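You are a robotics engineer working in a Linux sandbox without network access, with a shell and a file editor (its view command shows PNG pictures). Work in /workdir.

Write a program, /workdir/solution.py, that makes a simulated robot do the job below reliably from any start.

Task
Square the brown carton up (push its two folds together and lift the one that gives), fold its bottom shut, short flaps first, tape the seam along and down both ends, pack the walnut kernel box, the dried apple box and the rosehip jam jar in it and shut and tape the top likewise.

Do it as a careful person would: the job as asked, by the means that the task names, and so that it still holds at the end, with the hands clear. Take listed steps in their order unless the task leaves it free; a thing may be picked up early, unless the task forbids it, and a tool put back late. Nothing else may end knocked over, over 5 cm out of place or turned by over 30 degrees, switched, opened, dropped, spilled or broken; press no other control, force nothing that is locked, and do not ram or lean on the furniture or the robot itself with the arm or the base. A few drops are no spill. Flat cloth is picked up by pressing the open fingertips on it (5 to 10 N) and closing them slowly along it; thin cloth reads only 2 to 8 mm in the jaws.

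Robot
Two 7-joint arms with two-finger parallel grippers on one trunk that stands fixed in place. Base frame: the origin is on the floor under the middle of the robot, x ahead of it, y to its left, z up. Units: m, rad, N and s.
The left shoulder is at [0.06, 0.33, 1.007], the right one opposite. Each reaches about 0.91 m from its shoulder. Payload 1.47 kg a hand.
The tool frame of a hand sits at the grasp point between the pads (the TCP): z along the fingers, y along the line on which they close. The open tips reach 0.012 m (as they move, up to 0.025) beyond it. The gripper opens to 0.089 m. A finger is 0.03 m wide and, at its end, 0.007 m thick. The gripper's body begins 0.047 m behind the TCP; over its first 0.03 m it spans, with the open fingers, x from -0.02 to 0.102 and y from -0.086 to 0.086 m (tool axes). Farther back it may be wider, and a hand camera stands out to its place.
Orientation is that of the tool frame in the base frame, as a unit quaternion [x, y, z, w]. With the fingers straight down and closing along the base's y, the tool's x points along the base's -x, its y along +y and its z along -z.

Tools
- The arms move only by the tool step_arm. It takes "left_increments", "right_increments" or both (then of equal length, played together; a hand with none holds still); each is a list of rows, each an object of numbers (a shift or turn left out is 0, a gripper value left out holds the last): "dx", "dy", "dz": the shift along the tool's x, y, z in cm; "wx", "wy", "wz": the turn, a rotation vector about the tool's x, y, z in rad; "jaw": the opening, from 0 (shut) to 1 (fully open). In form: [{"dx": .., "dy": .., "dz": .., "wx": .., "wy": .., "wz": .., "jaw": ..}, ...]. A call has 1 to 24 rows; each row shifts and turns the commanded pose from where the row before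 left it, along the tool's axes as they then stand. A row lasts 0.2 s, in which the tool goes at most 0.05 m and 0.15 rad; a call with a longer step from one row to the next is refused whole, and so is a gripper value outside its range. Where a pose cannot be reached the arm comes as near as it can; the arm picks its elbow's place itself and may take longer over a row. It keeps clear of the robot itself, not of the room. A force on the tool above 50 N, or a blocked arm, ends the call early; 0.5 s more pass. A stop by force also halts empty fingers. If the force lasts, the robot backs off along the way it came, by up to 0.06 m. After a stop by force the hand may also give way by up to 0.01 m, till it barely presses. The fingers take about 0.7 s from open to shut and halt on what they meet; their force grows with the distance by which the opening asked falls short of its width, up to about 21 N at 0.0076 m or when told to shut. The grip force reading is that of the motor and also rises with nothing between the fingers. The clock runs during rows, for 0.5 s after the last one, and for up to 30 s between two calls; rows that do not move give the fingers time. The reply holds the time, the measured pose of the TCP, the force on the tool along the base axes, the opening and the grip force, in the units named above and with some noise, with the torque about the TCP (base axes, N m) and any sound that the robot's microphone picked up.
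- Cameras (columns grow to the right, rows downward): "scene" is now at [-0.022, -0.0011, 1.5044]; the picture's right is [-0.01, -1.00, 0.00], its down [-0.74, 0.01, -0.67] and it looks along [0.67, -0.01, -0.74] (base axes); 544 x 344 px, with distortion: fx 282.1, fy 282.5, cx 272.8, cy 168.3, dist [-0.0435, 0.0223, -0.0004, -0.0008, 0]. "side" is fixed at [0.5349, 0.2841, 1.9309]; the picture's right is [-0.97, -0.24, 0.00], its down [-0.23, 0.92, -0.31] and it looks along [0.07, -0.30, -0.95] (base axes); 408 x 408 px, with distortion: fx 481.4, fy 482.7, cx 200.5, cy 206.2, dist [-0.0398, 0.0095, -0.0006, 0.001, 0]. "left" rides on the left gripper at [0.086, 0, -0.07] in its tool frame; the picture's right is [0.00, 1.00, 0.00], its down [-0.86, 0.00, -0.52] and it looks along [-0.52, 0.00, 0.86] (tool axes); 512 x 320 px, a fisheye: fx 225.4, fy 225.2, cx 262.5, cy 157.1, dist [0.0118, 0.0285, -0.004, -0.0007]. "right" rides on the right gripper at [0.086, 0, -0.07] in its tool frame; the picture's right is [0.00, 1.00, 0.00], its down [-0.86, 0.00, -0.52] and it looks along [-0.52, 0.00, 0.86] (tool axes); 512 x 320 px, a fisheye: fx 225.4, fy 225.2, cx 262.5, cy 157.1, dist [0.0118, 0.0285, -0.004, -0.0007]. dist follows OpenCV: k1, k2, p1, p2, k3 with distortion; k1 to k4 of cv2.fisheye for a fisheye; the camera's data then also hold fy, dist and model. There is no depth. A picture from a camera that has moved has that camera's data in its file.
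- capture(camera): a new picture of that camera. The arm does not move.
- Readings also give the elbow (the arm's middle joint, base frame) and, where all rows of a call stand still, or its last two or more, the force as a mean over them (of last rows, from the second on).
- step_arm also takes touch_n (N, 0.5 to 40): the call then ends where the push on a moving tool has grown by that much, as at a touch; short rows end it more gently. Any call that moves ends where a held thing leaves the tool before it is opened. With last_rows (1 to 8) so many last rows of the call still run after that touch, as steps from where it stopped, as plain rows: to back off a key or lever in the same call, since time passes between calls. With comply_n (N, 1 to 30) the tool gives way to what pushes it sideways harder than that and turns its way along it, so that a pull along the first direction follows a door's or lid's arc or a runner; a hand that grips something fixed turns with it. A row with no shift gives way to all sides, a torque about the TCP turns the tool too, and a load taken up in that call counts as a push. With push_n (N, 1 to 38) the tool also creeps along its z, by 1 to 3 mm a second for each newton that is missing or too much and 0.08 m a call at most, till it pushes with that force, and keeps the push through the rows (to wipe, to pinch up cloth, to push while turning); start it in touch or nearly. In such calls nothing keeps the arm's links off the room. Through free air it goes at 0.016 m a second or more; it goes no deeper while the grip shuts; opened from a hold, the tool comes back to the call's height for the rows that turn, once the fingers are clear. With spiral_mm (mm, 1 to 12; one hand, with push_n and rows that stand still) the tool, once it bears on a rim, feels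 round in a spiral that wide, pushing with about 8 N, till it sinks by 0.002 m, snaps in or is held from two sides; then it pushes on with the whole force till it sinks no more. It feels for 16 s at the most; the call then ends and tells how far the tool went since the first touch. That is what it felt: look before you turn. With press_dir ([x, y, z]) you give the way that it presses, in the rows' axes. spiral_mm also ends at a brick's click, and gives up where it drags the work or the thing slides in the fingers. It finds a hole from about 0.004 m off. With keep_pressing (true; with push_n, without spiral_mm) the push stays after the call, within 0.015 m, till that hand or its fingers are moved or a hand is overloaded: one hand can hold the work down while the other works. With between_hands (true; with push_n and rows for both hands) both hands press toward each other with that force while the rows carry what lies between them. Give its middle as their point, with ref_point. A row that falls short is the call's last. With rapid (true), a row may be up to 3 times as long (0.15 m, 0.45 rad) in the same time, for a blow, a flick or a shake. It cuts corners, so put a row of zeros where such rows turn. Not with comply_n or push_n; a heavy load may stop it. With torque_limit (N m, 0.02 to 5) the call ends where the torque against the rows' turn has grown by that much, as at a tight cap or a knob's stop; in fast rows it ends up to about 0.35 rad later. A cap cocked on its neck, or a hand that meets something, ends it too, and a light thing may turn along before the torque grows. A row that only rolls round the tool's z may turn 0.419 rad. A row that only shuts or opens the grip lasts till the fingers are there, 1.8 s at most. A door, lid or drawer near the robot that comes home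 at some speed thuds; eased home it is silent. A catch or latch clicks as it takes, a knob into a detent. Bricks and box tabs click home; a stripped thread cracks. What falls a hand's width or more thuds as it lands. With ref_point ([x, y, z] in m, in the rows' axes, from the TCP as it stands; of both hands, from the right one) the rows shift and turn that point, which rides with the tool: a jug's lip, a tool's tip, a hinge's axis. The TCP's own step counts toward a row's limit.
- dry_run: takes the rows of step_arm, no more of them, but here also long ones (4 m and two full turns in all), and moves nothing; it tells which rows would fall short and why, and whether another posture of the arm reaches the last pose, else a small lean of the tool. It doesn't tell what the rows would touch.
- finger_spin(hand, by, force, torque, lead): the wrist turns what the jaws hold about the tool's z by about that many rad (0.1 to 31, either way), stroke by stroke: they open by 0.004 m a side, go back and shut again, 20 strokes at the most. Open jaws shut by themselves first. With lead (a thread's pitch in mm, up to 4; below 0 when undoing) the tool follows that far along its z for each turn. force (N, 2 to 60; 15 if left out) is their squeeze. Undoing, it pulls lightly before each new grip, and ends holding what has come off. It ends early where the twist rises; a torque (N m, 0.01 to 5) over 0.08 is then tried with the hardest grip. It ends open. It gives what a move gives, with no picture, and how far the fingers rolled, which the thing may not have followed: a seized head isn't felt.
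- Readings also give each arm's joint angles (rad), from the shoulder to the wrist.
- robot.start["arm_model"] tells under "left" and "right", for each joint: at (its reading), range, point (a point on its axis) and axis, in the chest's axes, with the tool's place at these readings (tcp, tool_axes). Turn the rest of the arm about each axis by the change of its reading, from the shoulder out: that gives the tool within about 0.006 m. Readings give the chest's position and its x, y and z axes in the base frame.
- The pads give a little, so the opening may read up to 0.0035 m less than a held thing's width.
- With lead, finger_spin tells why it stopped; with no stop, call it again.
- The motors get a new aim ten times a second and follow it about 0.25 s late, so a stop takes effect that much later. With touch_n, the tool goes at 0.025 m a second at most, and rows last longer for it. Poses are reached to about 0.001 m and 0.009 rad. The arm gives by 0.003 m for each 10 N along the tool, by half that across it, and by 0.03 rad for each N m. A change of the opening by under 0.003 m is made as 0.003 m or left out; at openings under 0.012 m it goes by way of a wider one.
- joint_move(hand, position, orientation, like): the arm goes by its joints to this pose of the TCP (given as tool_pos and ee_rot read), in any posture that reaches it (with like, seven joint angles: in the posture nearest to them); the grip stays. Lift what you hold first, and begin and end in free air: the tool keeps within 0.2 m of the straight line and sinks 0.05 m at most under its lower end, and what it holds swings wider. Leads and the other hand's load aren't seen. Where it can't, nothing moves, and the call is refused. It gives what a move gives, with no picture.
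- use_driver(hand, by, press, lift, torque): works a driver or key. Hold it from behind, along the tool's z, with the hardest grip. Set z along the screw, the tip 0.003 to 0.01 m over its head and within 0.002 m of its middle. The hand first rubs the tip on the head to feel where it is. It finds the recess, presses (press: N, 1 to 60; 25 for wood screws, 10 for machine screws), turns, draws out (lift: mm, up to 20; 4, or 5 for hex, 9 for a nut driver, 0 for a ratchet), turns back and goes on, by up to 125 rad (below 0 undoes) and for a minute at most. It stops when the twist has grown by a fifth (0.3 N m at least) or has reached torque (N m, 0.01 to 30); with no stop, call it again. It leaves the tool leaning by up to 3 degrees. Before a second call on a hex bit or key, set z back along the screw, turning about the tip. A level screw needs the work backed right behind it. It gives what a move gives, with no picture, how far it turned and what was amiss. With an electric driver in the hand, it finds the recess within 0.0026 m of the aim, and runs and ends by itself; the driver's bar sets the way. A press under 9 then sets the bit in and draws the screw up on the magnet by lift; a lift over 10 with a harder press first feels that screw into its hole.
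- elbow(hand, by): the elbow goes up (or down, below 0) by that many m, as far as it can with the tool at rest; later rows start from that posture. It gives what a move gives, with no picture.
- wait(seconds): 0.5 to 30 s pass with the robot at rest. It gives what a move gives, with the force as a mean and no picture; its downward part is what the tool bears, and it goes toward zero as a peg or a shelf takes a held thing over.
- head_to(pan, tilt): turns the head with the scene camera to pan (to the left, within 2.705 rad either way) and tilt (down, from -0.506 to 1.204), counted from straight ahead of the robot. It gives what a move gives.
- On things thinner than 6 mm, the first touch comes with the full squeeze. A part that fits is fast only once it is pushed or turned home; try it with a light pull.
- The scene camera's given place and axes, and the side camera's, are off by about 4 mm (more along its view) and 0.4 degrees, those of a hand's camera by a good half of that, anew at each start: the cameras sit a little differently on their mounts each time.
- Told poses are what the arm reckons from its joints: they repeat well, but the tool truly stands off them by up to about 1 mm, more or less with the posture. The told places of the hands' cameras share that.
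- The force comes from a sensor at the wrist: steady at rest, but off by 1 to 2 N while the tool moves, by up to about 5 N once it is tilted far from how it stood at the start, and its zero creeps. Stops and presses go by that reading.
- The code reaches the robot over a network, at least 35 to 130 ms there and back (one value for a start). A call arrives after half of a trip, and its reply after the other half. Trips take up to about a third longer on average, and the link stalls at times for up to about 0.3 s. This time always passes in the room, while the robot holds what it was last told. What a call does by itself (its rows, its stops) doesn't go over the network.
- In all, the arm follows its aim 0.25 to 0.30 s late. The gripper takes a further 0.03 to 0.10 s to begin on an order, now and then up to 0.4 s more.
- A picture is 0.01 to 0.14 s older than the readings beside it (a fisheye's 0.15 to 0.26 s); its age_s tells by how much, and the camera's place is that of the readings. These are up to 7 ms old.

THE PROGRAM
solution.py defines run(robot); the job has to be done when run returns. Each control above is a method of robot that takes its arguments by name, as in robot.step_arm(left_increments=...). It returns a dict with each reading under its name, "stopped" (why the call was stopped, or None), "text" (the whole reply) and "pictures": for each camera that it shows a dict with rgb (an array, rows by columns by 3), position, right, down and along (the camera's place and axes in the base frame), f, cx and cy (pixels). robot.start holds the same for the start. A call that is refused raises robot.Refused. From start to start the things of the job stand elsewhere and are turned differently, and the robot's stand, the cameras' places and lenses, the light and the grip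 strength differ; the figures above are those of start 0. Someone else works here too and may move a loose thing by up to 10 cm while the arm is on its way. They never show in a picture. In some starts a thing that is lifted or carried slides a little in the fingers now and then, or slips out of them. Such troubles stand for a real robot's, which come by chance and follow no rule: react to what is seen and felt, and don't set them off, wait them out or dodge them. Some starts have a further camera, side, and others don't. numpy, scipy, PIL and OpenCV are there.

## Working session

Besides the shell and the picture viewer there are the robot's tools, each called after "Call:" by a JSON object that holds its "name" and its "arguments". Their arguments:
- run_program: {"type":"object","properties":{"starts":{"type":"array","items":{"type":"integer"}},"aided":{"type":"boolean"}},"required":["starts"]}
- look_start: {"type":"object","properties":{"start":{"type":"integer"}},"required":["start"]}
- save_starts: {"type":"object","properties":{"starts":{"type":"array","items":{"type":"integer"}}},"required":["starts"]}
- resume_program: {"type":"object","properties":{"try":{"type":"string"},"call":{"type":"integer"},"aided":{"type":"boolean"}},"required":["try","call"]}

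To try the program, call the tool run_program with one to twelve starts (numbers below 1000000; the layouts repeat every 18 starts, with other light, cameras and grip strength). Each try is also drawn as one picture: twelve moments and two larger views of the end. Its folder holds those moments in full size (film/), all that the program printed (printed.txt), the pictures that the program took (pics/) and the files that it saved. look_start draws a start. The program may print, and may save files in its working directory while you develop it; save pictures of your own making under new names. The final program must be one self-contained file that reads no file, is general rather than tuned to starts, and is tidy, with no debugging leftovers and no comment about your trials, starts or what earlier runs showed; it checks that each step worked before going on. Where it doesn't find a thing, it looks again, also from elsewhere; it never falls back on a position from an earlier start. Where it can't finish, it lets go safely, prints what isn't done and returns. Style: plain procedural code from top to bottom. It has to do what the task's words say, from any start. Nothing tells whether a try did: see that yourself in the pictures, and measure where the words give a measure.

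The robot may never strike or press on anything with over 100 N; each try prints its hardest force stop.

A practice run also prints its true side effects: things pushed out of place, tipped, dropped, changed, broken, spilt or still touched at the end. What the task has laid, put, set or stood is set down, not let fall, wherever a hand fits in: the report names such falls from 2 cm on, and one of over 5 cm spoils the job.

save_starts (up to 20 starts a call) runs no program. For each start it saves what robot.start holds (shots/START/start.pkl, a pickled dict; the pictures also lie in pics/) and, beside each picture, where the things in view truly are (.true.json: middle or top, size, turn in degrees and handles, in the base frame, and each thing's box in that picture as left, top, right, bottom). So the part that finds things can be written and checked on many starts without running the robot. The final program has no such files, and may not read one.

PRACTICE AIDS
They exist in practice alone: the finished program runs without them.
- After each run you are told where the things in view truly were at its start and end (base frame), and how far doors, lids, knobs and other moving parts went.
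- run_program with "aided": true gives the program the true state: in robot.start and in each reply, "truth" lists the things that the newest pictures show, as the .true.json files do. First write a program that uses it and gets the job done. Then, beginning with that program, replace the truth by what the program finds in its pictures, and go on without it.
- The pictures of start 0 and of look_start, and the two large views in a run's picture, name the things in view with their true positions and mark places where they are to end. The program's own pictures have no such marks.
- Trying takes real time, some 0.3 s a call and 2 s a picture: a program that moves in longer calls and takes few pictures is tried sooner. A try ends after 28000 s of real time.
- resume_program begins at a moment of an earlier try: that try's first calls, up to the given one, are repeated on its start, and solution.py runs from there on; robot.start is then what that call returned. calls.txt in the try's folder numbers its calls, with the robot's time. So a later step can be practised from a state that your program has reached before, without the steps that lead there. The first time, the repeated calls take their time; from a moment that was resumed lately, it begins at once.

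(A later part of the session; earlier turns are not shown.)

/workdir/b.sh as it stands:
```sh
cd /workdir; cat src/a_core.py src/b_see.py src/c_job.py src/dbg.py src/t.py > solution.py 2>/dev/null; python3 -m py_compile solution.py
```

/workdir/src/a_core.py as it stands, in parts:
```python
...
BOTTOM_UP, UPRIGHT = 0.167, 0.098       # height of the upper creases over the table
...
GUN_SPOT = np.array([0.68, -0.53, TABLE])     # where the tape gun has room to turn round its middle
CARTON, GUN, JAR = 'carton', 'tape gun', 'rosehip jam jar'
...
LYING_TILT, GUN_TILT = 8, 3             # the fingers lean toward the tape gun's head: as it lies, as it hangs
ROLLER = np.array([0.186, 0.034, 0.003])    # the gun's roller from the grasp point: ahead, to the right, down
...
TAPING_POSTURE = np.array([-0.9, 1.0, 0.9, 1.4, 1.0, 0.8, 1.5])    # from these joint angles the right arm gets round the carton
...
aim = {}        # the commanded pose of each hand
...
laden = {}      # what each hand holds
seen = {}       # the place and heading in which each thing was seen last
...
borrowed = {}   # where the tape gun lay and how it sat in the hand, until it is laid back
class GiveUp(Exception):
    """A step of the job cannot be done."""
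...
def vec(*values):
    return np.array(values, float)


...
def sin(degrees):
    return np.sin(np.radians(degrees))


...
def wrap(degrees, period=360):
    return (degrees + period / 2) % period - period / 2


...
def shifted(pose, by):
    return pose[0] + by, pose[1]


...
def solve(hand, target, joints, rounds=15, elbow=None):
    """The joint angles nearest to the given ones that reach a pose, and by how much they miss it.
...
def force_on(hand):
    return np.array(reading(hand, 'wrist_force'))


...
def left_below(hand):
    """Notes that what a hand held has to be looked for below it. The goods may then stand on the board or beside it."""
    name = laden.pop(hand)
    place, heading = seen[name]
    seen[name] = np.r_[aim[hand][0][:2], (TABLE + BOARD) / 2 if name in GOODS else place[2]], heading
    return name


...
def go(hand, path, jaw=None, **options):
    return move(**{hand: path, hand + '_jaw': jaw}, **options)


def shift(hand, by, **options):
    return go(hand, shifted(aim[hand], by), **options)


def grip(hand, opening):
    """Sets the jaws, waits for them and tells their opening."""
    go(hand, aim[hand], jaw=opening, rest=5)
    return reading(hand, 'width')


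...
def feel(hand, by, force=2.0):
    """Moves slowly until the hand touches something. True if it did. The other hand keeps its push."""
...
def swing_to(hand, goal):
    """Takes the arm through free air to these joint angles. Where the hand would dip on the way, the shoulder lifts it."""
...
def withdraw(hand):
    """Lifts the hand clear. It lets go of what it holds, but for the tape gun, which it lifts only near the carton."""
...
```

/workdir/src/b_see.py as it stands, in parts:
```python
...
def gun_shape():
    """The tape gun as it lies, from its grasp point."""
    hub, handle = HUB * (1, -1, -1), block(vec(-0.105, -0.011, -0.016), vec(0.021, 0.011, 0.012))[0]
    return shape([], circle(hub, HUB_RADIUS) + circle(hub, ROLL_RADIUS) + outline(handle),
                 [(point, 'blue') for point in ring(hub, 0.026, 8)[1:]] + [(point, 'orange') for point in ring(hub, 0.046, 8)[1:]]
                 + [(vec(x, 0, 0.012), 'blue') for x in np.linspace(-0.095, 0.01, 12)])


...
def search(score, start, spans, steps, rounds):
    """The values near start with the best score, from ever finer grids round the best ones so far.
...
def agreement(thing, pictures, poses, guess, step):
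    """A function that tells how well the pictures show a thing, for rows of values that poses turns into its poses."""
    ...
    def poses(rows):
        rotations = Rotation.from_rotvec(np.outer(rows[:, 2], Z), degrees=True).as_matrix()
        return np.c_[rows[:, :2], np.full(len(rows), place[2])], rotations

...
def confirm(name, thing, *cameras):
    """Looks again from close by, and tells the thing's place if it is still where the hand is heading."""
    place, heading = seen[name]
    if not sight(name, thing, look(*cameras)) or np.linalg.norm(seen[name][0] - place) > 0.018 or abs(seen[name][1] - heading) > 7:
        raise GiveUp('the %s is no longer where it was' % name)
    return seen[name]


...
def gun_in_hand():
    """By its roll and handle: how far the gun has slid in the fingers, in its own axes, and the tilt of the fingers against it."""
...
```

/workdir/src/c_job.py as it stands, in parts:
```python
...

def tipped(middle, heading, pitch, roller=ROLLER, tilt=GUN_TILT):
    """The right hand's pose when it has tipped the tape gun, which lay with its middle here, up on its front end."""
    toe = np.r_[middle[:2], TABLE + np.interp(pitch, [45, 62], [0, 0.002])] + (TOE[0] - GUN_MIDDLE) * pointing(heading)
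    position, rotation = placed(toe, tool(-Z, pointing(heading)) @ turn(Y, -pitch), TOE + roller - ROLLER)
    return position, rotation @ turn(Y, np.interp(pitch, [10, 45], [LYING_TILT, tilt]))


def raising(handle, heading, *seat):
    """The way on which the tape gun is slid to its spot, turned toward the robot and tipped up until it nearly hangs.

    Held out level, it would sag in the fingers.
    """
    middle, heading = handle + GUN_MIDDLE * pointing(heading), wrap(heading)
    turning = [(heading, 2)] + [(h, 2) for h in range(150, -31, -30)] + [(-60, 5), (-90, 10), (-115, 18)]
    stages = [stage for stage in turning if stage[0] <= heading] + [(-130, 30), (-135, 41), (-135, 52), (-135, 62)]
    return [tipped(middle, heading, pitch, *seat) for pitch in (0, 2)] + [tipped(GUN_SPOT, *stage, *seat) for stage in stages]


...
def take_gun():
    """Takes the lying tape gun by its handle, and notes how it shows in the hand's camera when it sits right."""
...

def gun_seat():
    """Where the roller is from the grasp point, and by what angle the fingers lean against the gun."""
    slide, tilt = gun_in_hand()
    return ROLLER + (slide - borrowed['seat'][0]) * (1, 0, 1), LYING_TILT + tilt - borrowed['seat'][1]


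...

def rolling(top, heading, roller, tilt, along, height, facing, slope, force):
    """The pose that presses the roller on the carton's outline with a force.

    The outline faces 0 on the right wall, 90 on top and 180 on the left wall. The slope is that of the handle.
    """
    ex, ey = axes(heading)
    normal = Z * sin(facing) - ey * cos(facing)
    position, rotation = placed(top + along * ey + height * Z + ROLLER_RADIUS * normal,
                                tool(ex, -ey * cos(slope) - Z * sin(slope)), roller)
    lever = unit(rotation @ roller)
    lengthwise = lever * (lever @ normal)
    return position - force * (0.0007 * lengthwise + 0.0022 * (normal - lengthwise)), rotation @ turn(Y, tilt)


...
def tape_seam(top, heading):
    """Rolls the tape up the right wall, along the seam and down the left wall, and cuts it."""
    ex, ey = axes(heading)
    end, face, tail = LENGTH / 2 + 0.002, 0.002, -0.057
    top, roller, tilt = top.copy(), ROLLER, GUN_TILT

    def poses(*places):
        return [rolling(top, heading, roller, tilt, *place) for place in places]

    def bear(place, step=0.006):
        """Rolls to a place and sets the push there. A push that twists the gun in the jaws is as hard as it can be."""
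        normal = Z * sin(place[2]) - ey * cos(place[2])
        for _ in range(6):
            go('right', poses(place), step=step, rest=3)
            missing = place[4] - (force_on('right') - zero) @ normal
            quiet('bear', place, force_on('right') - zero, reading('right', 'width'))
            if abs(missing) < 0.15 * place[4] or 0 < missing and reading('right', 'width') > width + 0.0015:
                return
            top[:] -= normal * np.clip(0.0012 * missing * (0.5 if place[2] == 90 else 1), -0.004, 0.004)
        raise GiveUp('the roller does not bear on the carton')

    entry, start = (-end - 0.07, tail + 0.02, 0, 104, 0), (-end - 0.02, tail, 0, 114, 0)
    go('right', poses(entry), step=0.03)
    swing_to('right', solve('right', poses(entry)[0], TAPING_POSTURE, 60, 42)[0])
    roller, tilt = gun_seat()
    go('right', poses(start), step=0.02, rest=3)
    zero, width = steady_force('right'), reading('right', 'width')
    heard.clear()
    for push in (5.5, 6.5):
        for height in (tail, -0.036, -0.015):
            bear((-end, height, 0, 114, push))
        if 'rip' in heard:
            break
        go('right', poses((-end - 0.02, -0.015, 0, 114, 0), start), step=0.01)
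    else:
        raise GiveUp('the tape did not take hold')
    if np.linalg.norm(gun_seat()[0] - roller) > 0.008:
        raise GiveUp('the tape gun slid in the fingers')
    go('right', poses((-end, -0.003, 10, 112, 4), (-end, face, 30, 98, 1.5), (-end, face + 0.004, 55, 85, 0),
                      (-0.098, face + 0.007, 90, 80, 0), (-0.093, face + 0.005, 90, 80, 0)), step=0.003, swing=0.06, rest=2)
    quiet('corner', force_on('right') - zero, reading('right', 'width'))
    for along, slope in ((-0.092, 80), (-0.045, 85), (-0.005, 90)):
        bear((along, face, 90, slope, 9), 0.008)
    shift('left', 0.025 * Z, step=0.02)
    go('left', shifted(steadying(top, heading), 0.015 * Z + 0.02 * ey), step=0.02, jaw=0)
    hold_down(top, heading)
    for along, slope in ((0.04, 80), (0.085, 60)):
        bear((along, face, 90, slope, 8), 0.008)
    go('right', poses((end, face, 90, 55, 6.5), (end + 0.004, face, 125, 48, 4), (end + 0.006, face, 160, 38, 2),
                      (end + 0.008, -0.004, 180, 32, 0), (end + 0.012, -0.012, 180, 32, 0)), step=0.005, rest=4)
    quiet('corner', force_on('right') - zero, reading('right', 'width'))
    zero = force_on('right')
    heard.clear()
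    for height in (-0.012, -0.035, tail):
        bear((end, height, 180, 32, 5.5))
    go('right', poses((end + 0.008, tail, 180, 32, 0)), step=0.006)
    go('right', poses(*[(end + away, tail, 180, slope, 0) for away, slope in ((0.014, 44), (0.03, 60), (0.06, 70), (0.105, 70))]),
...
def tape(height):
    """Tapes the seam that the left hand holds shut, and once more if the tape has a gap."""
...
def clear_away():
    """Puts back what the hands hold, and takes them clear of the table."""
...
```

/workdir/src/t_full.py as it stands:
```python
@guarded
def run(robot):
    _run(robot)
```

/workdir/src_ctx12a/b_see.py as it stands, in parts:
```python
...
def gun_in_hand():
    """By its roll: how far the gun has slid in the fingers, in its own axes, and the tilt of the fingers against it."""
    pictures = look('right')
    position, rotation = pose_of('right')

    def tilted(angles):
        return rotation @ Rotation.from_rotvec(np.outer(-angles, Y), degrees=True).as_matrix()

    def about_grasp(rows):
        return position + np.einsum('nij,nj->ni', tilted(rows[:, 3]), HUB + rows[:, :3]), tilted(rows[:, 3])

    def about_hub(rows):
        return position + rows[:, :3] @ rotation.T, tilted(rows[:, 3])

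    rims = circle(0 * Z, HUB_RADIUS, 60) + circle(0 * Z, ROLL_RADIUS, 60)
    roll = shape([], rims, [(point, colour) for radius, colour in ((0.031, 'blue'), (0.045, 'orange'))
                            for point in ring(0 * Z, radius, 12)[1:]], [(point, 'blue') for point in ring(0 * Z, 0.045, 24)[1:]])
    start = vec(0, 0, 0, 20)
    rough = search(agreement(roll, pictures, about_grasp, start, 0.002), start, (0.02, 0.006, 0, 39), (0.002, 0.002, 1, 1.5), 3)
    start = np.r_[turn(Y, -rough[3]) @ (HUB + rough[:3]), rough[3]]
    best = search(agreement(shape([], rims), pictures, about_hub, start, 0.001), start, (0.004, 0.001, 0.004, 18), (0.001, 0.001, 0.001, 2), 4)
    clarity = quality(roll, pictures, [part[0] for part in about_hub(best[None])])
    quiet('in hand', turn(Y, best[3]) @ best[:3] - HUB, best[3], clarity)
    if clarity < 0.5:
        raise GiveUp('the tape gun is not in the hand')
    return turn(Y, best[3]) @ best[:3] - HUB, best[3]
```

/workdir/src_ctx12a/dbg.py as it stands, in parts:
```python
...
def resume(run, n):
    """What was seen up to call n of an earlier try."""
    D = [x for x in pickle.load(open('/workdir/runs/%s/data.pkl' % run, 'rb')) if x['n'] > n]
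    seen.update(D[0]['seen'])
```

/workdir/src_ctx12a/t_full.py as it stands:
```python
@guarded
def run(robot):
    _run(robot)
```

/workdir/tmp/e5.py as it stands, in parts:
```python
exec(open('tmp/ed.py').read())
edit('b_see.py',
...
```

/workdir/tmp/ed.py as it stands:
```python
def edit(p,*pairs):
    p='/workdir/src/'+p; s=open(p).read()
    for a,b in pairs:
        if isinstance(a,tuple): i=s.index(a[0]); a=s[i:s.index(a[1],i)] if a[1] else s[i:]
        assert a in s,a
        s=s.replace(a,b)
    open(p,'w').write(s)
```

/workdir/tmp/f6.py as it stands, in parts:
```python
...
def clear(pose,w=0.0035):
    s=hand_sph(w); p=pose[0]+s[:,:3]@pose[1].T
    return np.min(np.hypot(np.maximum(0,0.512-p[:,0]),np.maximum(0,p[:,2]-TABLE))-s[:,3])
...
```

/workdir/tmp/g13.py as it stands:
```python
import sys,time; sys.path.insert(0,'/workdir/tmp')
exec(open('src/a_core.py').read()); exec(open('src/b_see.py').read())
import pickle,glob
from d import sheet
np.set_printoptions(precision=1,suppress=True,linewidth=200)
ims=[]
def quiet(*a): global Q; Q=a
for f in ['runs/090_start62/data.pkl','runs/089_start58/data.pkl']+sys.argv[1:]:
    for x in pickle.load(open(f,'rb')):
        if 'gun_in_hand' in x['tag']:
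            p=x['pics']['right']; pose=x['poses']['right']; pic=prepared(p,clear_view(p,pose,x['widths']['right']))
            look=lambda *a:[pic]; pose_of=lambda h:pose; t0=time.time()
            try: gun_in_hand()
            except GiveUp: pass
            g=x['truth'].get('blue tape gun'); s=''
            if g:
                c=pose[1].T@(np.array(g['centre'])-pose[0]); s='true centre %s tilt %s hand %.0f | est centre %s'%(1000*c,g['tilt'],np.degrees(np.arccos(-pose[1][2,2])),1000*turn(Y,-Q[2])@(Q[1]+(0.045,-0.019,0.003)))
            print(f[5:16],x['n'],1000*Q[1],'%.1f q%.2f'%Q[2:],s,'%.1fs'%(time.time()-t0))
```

```bash
cd /workdir && cp tmp/b_see_old.py src/b_see.py && cat > tmp/e6.py <<'E'
exec(open('tmp/ed.py').read())
edit('b_see.py',
("""    start = vec(0, 0, 0, 20)
    rough = search(agreement(roll, pictures, about_grasp, start, 0.002), start, (0.02, 0.006, 0, 39), (0.002, 0.002, 1, 1.5), 3)""",
"""    start = vec(0.012, 0, 0, 9)
    rough = search(agreement(roll, pictures, about_grasp, start, 0.002), start, (0.028, 0.006, 0, 15), (0.002, 0.002, 1, 1.5), 3)"""),
("""    if clarity < 0.5:
        raise GiveUp('the tape gun is not in the hand')""","""    if clarity < 0.7:
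        raise GiveUp('the tape gun has slid far through the fingers')"""),
("start, (0.004, 0.001, 0.004, 18), (0.001, 0.001, 0.001, 2), 4)","start, (0.004, 0.001, 0.004, 10), (0.001, 0.001, 0.001, 2), 4)"))
edit('c_job.py',
("def tipped(middle, heading, pitch, roller=ROLLER, tilt=GUN_TILT):","def tipped(middle, heading, pitch, slide=0):"),
("TOE + roller - ROLLER)","TOE + slide * X)"),
("[LYING_TILT, tilt]","[LYING_TILT, GUN_TILT]"),
("def raising(handle, heading, *seat):","def raising(handle, heading, slide=0):"),
("pitch, *seat) for pitch in (0, 2)] + [tipped(GUN_SPOT, *stage, *seat)","pitch, slide) for pitch in (0, 2)] + [tipped(GUN_SPOT, *stage, slide)"),
(("def gun_seat():","def rolling("),'''def gun_seat(most_slide):
    """Where the roller is from the grasp point, and by what angle the fingers lean against the gun."""
    slide, tilt = gun_in_hand()
    slide, tilt = (slide - borrowed['seat'][0]) * (1, 0, 1), LYING_TILT + tilt - borrowed['seat'][1]
    if np.linalg.norm(slide) > most_slide or abs(tilt - GUN_TILT) > 9:
        raise GiveUp('the tape gun does not sit right in the hand')
    return ROLLER + slide, tilt


def lay_gun_back():
    """Brings the tape gun back to where it lay, from the hand or from where it has slipped to."""
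    if not borrowed:
        return
    handle, heading = borrowed['place']
    if 'right' in laden:
        hanging = raising(handle, heading)[-1]
        over = shifted(hanging, max(0.09, aim['right'][0][2] - hanging[0][2]) * Z)
        swing_to('right', solve('right', over, TAPING_POSTURE, 60, 42)[0])
        go('right', shifted(hanging, 0.09 * Z), rest=1)
        feel('right', -0.105 * Z, 3)
        quiet('felt', aim['right'][0][2] - hanging[0][2])
        way = raising(handle, heading, (aim['right'][0][2] - hanging[0][2] + 0.003) / sin(62))[::-1]
    else:
        take_gun()
        way = raising(*seen[GUN])[:2] + [tipped(GUN_SPOT, h, 2) for h in np.linspace(wrap(seen[GUN][1]), heading, 6)] \\
            + raising(handle, heading)[1::-1]
    go('right', way, step=0.02, swing=0.1, rest=2)
    quiet('laid', force_on('right'))
    grip('right', 0.045)
    shift('right', 0.15 * Z)
    seen[GUN] = handle, heading
    confirm(GUN, gun_shape(), 'right')
    borrowed.clear()


'''),
("""    roller, tilt = gun_seat()
    if not -4 < tilt < 11 or np.linalg.norm(roller - ROLLER) > 0.014:
        raise GiveUp('the tape gun does not sit right in the hand')
""","""    gun_seat(0.014)
"""),
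("""    entry, start = (-end""",'''    def slid():
        """How far the gun has slid since it was last looked at, if that is far enough to reckon with from now on."""
        nonlocal roller, tilt
        before, seat = roller, gun_seat(0.04)
        if np.linalg.norm(seat[0] - roller) > 0.005:
            roller, tilt = seat
        return (roller - before)[0]

    entry, start = (-end'''),
("    roller, tilt = gun_seat()\n    go('right', poses(start)","    roller, tilt = gun_seat(0.014)\n    go('right', poses(start)"),
("""    if np.linalg.norm(gun_seat()[0] - roller) > 0.008:
        raise GiveUp('the tape gun slid in the fingers')
""","""    if slid():
        bear((-end, -0.015, 0, 114, 5.5))
"""),
("""    go('right', poses((end, face, 90, 55, 6.5),""","""    if slid():
        top[2] = level
        bear((0.085, face, 90, 60, 8))
    go('right', poses((end, face, 90, 55, 6.5),"""),
("    top, roller, tilt = top.copy(), ROLLER, GUN_TILT\n","    top, level, roller, tilt = top.copy(), top[2], ROLLER, GUN_TILT\n"),
("""        before, seat = roller, gun_seat(0.04)
        if np.linalg.norm(seat[0] - roller) > 0.005:
            roller, tilt = seat
        return (roller - before)[0]
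""","""        seat = gun_seat(0.04)
        if np.linalg.norm(seat[0] - roller) < 0.005:
            return False
        roller, tilt = seat
        return True
"""),
("How far the gun has slid since it was last looked at, if that is far enough to reckon with from now on.","Whether the gun has slid since it was last looked at. If so, its new seat counts from now on."),
)
E
python3 tmp/e6.py; python3 tmp/g13.py runs/075_start55/data.pkl | cut -c1-140 | grep -v 089_; cat > src/t.py <<'E'
@guarded
def run(robot):
    resume('086_start62', 460)
    borrowed.update(place=seen[GUN], seat=(0 * Z, 8)); laden['right'] = GUN; left_below('right')
    tape(UPRIGHT)
    clear_away()
E
sh b.sh
```

```text
090_start62 33 [0.9 0.  1. ] 6.4 q1.55 true centre [ 43.4 -16.2   9.4] tilt 0 hand 8 | est centre [ 45.2 -19.    9.1] 0.7s
090_start62 37 [2.5 0.1 1.8] 3.6 q1.26 true centre [ 45.9 -17.2   8.1] tilt 63 hand 59 | est centre [ 47.1 -18.9   7.8] 0.6s
090_start62 44 [-7.   5.9  3.6] 8.5 q0.16 true centre [ 96.  -16.5   2.8] tilt 91 hand 87 | est centre [ 36.6 -13.1  12.2] 0.7s
090_start62 50 [-13.1   3.   -5.8] 21.0 q0.12 true centre [ 96.7 -16.9   2.5] tilt 63 hand 59 | est centre [ 30.8 -16.    8.8] 0.7s
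090_start62 54 [-15.9   3.8 -11.3] 29.2 q0.08 true centre [ 96.7 -16.9   2.5] tilt 63 hand 59 | est centre [ 29.4 -15.2   7. ] 0.7s
090_start62 58 [-12.7   3.6  -7.2] 23.6 q0.08 true centre [ 96.7 -16.9   2.5] tilt 63 hand 59 | est centre [ 31.3 -15.4   9.1] 0.7s
075_start55 125 [-0.3  2.6  2.1] 11.2 q1.40 true centre [ 44.3 -17.5  12.1] tilt 0 hand 12 | est centre [ 42.8 -16.4  13.7] 0.6s
075_start55 132 [4.8 5.6 8.6] 23.4 q1.36 true centre [ 39.7 -17.   31.7] tilt 87 hand 60 | est centre [ 41.1 -13.4  30.4] 0.7s
075_start55 139 [-6.3  3.8 13.8] -0.4 q1.46 true centre [ 40.4 -17.2  13. ] tilt 62 hand 60 | est centre [ 38.8 -15.2  16.5] 0.6s
075_start55 144 [-6.8  3.8 14.2] -0.5 q1.46 true centre [ 40.3 -17.3  13.2] tilt 80 hand 78 | est centre [ 38.4 -15.2  16.9] 0.6s
075_start55 197 [0.4 3.  1.7] 11.4 q1.43 true centre [ 44.4 -17.1  12. ] tilt 0 hand 12 | est centre [ 43.6 -16.   13.5] 0.6s
075_start55 203 [16.3  5.6 15.2] 19.1 q0.97 true centre [ 44.2 -17.2  32.1] tilt 102 hand 60 | est centre [ 52.  -13.4  37.3] 0.6s
075_start55 210 [ 9.9  6.9 13.1] -14.0 q0.10  0.7s
```

Call:
{"name": "resume_program", "arguments": {"try": "086_start62", "call": 460, "aided": true}}

```text
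start 62: the program ran to its end; ended at 1055 s after 114 calls; force stops 0; side effects: none; picture: runs/091_start62/film.png
truly, at the start (base frame, m): brown carton middle [0.632, -0.267, 0.742], turned -62.0 degrees; walnut kernel box middle [0.71, 0.066, 0.769], turned 35.0 degrees; brown carton inside top [0.594, -0.286, 0.813], turned -62.0 degrees; dried apple box middle [0.765, -0.012, 0.767], turned 40.0 degrees; rosehip jam jar middle [0.658, 0.142, 0.781], turned 45.0 degrees; brown carton left bottom flap middle [0.547, -0.277, 0.748], turned to 0.0 degrees (shut 90.0, open 0.0); brown carton front bottom flap middle [0.557, -0.306, 0.742], turned to 0.0 degrees (shut 90.0, open 0.0); brown carton left wall middle [0.618, -0.24, 0.748], turned to 2.0 degrees (shut 90.0, open 0.0); brown carton back bottom flap middle [0.622, -0.43, 0.751], turned to 0.0 degrees (shut 90.0, open 0.0); brown carton back wall middle [0.697, -0.391, 0.751], turned to 178.0 degrees (shut 90.0, open 0.0); brown carton left top flap middle [0.688, -0.203, 0.748], turned to 0.0 degrees (shut 90.0, open 0.0); brown carton front top flap middle [0.706, -0.228, 0.742], turned to 0.0 degrees (shut 90.0, open 0.0)
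truly, at the end (base frame, m): brown carton middle [0.65, -0.143, 0.79], turned -37.0 degrees; brown carton right top flap middle [0.66, -0.243, 0.834], turned to 90.0 degrees (shut 90.0, open 0.0); brown carton back top flap middle [0.589, -0.232, 0.838], turned to 90.2 degrees (shut 90.0, open 0.0); brown carton front top flap middle [0.628, -0.171, 0.838], turned to 90.3 degrees (shut 90.0, open 0.0); brown carton right wall middle [0.689, -0.264, 0.79], turned to 87.7 degrees (shut 90.0, open 0.0); brown carton left top flap middle [0.557, -0.161, 0.834], turned to 90.0 degrees (shut 90.0, open 0.0); brown carton back wall middle [0.567, -0.26, 0.79], turned to 92.3 degrees (shut 90.0, open 0.0); brown carton left wall middle [0.527, -0.14, 0.79], turned to 87.7 degrees (shut 90.0, open 0.0); carton leaflet middle [1.066, -0.272, 0.873], turned -93.0 degrees
truly, parts that move: brown carton left bottom flap turns from 90 (shut) to 0 (open) degrees: 0 at the start, 0 to 0 on the way, 0 at the end; brown carton front bottom flap turns from 90 (shut) to 0 (open) degrees: 0 at the start, 0 to 0 on the way, 0 at the end; brown carton left wall turns from 90 (shut) to 0 (open) degrees: 2 at the start, 2 to 87.8 on the way, 87.7 at the end; brown carton back bottom flap turns from 90 (shut) to 0 (open) degrees: 0 at the start, 0 to 90 on the way, 90 at the end; brown carton back wall turns from 90 (shut) to 0 (open) degrees: 178 at the start, 92.2 to 178 on the way, 92.3 at the end; brown carton left top flap turns from 90 (shut) to 0 (open) degrees: 0 at the start, 0 to 90 on the way, 90 at the end; brown carton front top flap turns from 90 (shut) to 0 (open) degrees: 0 at the start, 0 to 90.3 on the way, 90.3 at the end; brown carton back top flap turns from 90 (shut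) to 0 (open) degrees: 90.3 at the start, 90.2 to 90.4 on the way, 90.2 at the end
#5 see tape/run_tape/take_gun/find tape gun (0.781 -0.402 -157) q1.62 moved 90 err -5 2 -1.2 
#39 see tape/run_tape carton (0.614 -0.207 53) q0.34 moved 7 err -1 -10 0.1 bb=90 bt=90 ft=90 lt=90 lw=88 rt=90
#114 DONE
```

```bash
cd /workdir && grep "felt\|laid\|in hand\|confirm" runs/091_start62/trace.txt | grep "^#" | cut -c1-110; python3 tmp/tl.py 091; tail -1 runs/090_start62/calls.txt; sed -n 503,506p runs/090_start62/calls.txt; cat > src/t.py <<'E'
@guarded
def run(robot):
    resume('086_start62', 460)
    borrowed.update(place=seen[GUN], seat=(0.001 * (X + Z), 6.2)); laden['right'] = GUN
    withdraw('right')
    tape(UPRIGHT)
    clear_away()
E
sh b.sh
```

```text
#10 see tape/run_tape/take_gun/fetch_gun/confirm tape gun (0.778 -0.402 -156) q1.60 moved 3 err -2 0 -0.1 
#29 see tape/run_tape/take_gun/confirm tape gun (0.662 -0.492 -62) q1.57 moved 4 err 1 4 0.2 
#33 in hand [0.0007 -0.0001 0.0001] 6.9 1.6
#37 in hand [0.0004 0.0000 0.0043] 3.1 1.3
#44 in hand [-0.0005 -0.0004 0.0054] 2.9 1.3
#54 in hand [0.0031 -0.0006 0.0027] 5.5 1.4
#72 in hand [0.0023 -0.0004 0.0046] 3.8 1.3
#89 felt 0.0006
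#92 laid [0.600 -0.800 2.8]
#96 see tape/lay_gun_back/confirm tape gun (0.696 -0.654 19) q1.61 moved 2 err 3 3 0.5 
091_start62 108 l 4-96 | 091_start62 108 r 4-96
518 934.9 s capture
503 917.9 s step_arm
504 918.0 s capture
505 921.1 s step_arm
506 922.3 s joint_move
```

Call:
{"name": "resume_program", "arguments": {"try": "090_start62", "call": 504, "aided": true}}

```text
start 62: the program ran to its end; ended at 1125 s after 104 calls; force stops 0; side effects: none; picture: runs/092_start62/film.png
truly, at the start (base frame, m): brown carton middle [0.632, -0.267, 0.742], turned -62.0 degrees; walnut kernel box middle [0.71, 0.066, 0.769], turned 35.0 degrees; brown carton inside top [0.594, -0.286, 0.813], turned -62.0 degrees; dried apple box middle [0.765, -0.012, 0.767], turned 40.0 degrees; rosehip jam jar middle [0.658, 0.142, 0.781], turned 45.0 degrees; brown carton left bottom flap middle [0.547, -0.277, 0.748], turned to 0.0 degrees (shut 90.0, open 0.0); brown carton front bottom flap middle [0.557, -0.306, 0.742], turned to 0.0 degrees (shut 90.0, open 0.0); brown carton left wall middle [0.618, -0.24, 0.748], turned to 2.0 degrees (shut 90.0, open 0.0); brown carton back bottom flap middle [0.622, -0.43, 0.751], turned to 0.0 degrees (shut 90.0, open 0.0); brown carton back wall middle [0.697, -0.391, 0.751], turned to 178.0 degrees (shut 90.0, open 0.0); brown carton left top flap middle [0.688, -0.203, 0.748], turned to 0.0 degrees (shut 90.0, open 0.0); brown carton front top flap middle [0.706, -0.228, 0.742], turned to 0.0 degrees (shut 90.0, open 0.0)
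truly, at the end (base frame, m): brown carton middle [0.649, -0.143, 0.79], turned -38.0 degrees; brown carton right top flap middle [0.659, -0.243, 0.834], turned to 90.0 degrees (shut 90.0, open 0.0); brown carton back top flap middle [0.588, -0.232, 0.838], turned to 90.2 degrees (shut 90.0, open 0.0); brown carton front top flap middle [0.628, -0.171, 0.838], turned to 90.3 degrees (shut 90.0, open 0.0); brown carton right wall middle [0.688, -0.264, 0.79], turned to 87.7 degrees (shut 90.0, open 0.0); brown carton left top flap middle [0.556, -0.16, 0.834], turned to 90.0 degrees (shut 90.0, open 0.0); brown carton back wall middle [0.566, -0.26, 0.79], turned to 92.3 degrees (shut 90.0, open 0.0); brown carton left wall middle [0.527, -0.14, 0.79], turned to 87.7 degrees (shut 90.0, open 0.0)
truly, parts that move: brown carton left bottom flap turns from 90 (shut) to 0 (open) degrees: 0 at the start, 0 to 0 on the way, 0 at the end; brown carton front bottom flap turns from 90 (shut) to 0 (open) degrees: 0 at the start, 0 to 0 on the way, 0 at the end; brown carton left wall turns from 90 (shut) to 0 (open) degrees: 2 at the start, 2 to 87.7 on the way, 87.7 at the end; brown carton back bottom flap turns from 90 (shut) to 0 (open) degrees: 0 at the start, 0 to 90 on the way, 90 at the end; brown carton back wall turns from 90 (shut) to 0 (open) degrees: 178 at the start, 92.3 to 178 on the way, 92.3 at the end; brown carton left top flap turns from 90 (shut) to 0 (open) degrees: 0 at the start, 0 to 90 on the way, 90 at the end; brown carton front top flap turns from 90 (shut) to 0 (open) degrees: 0 at the start, 0 to 90.3 on the way, 90.3 at the end; brown carton back top flap turns from 90 (shut) to 0 (open) degrees: 90.3 at the start, 87 to 90.3 on the way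, 90.2 at the end
#104 DONE
```

```bash
cd /workdir && cp src/t_full.py src/t.py && sh b.sh && cp -r src src_ctx12b
```

```text
(no output)
```

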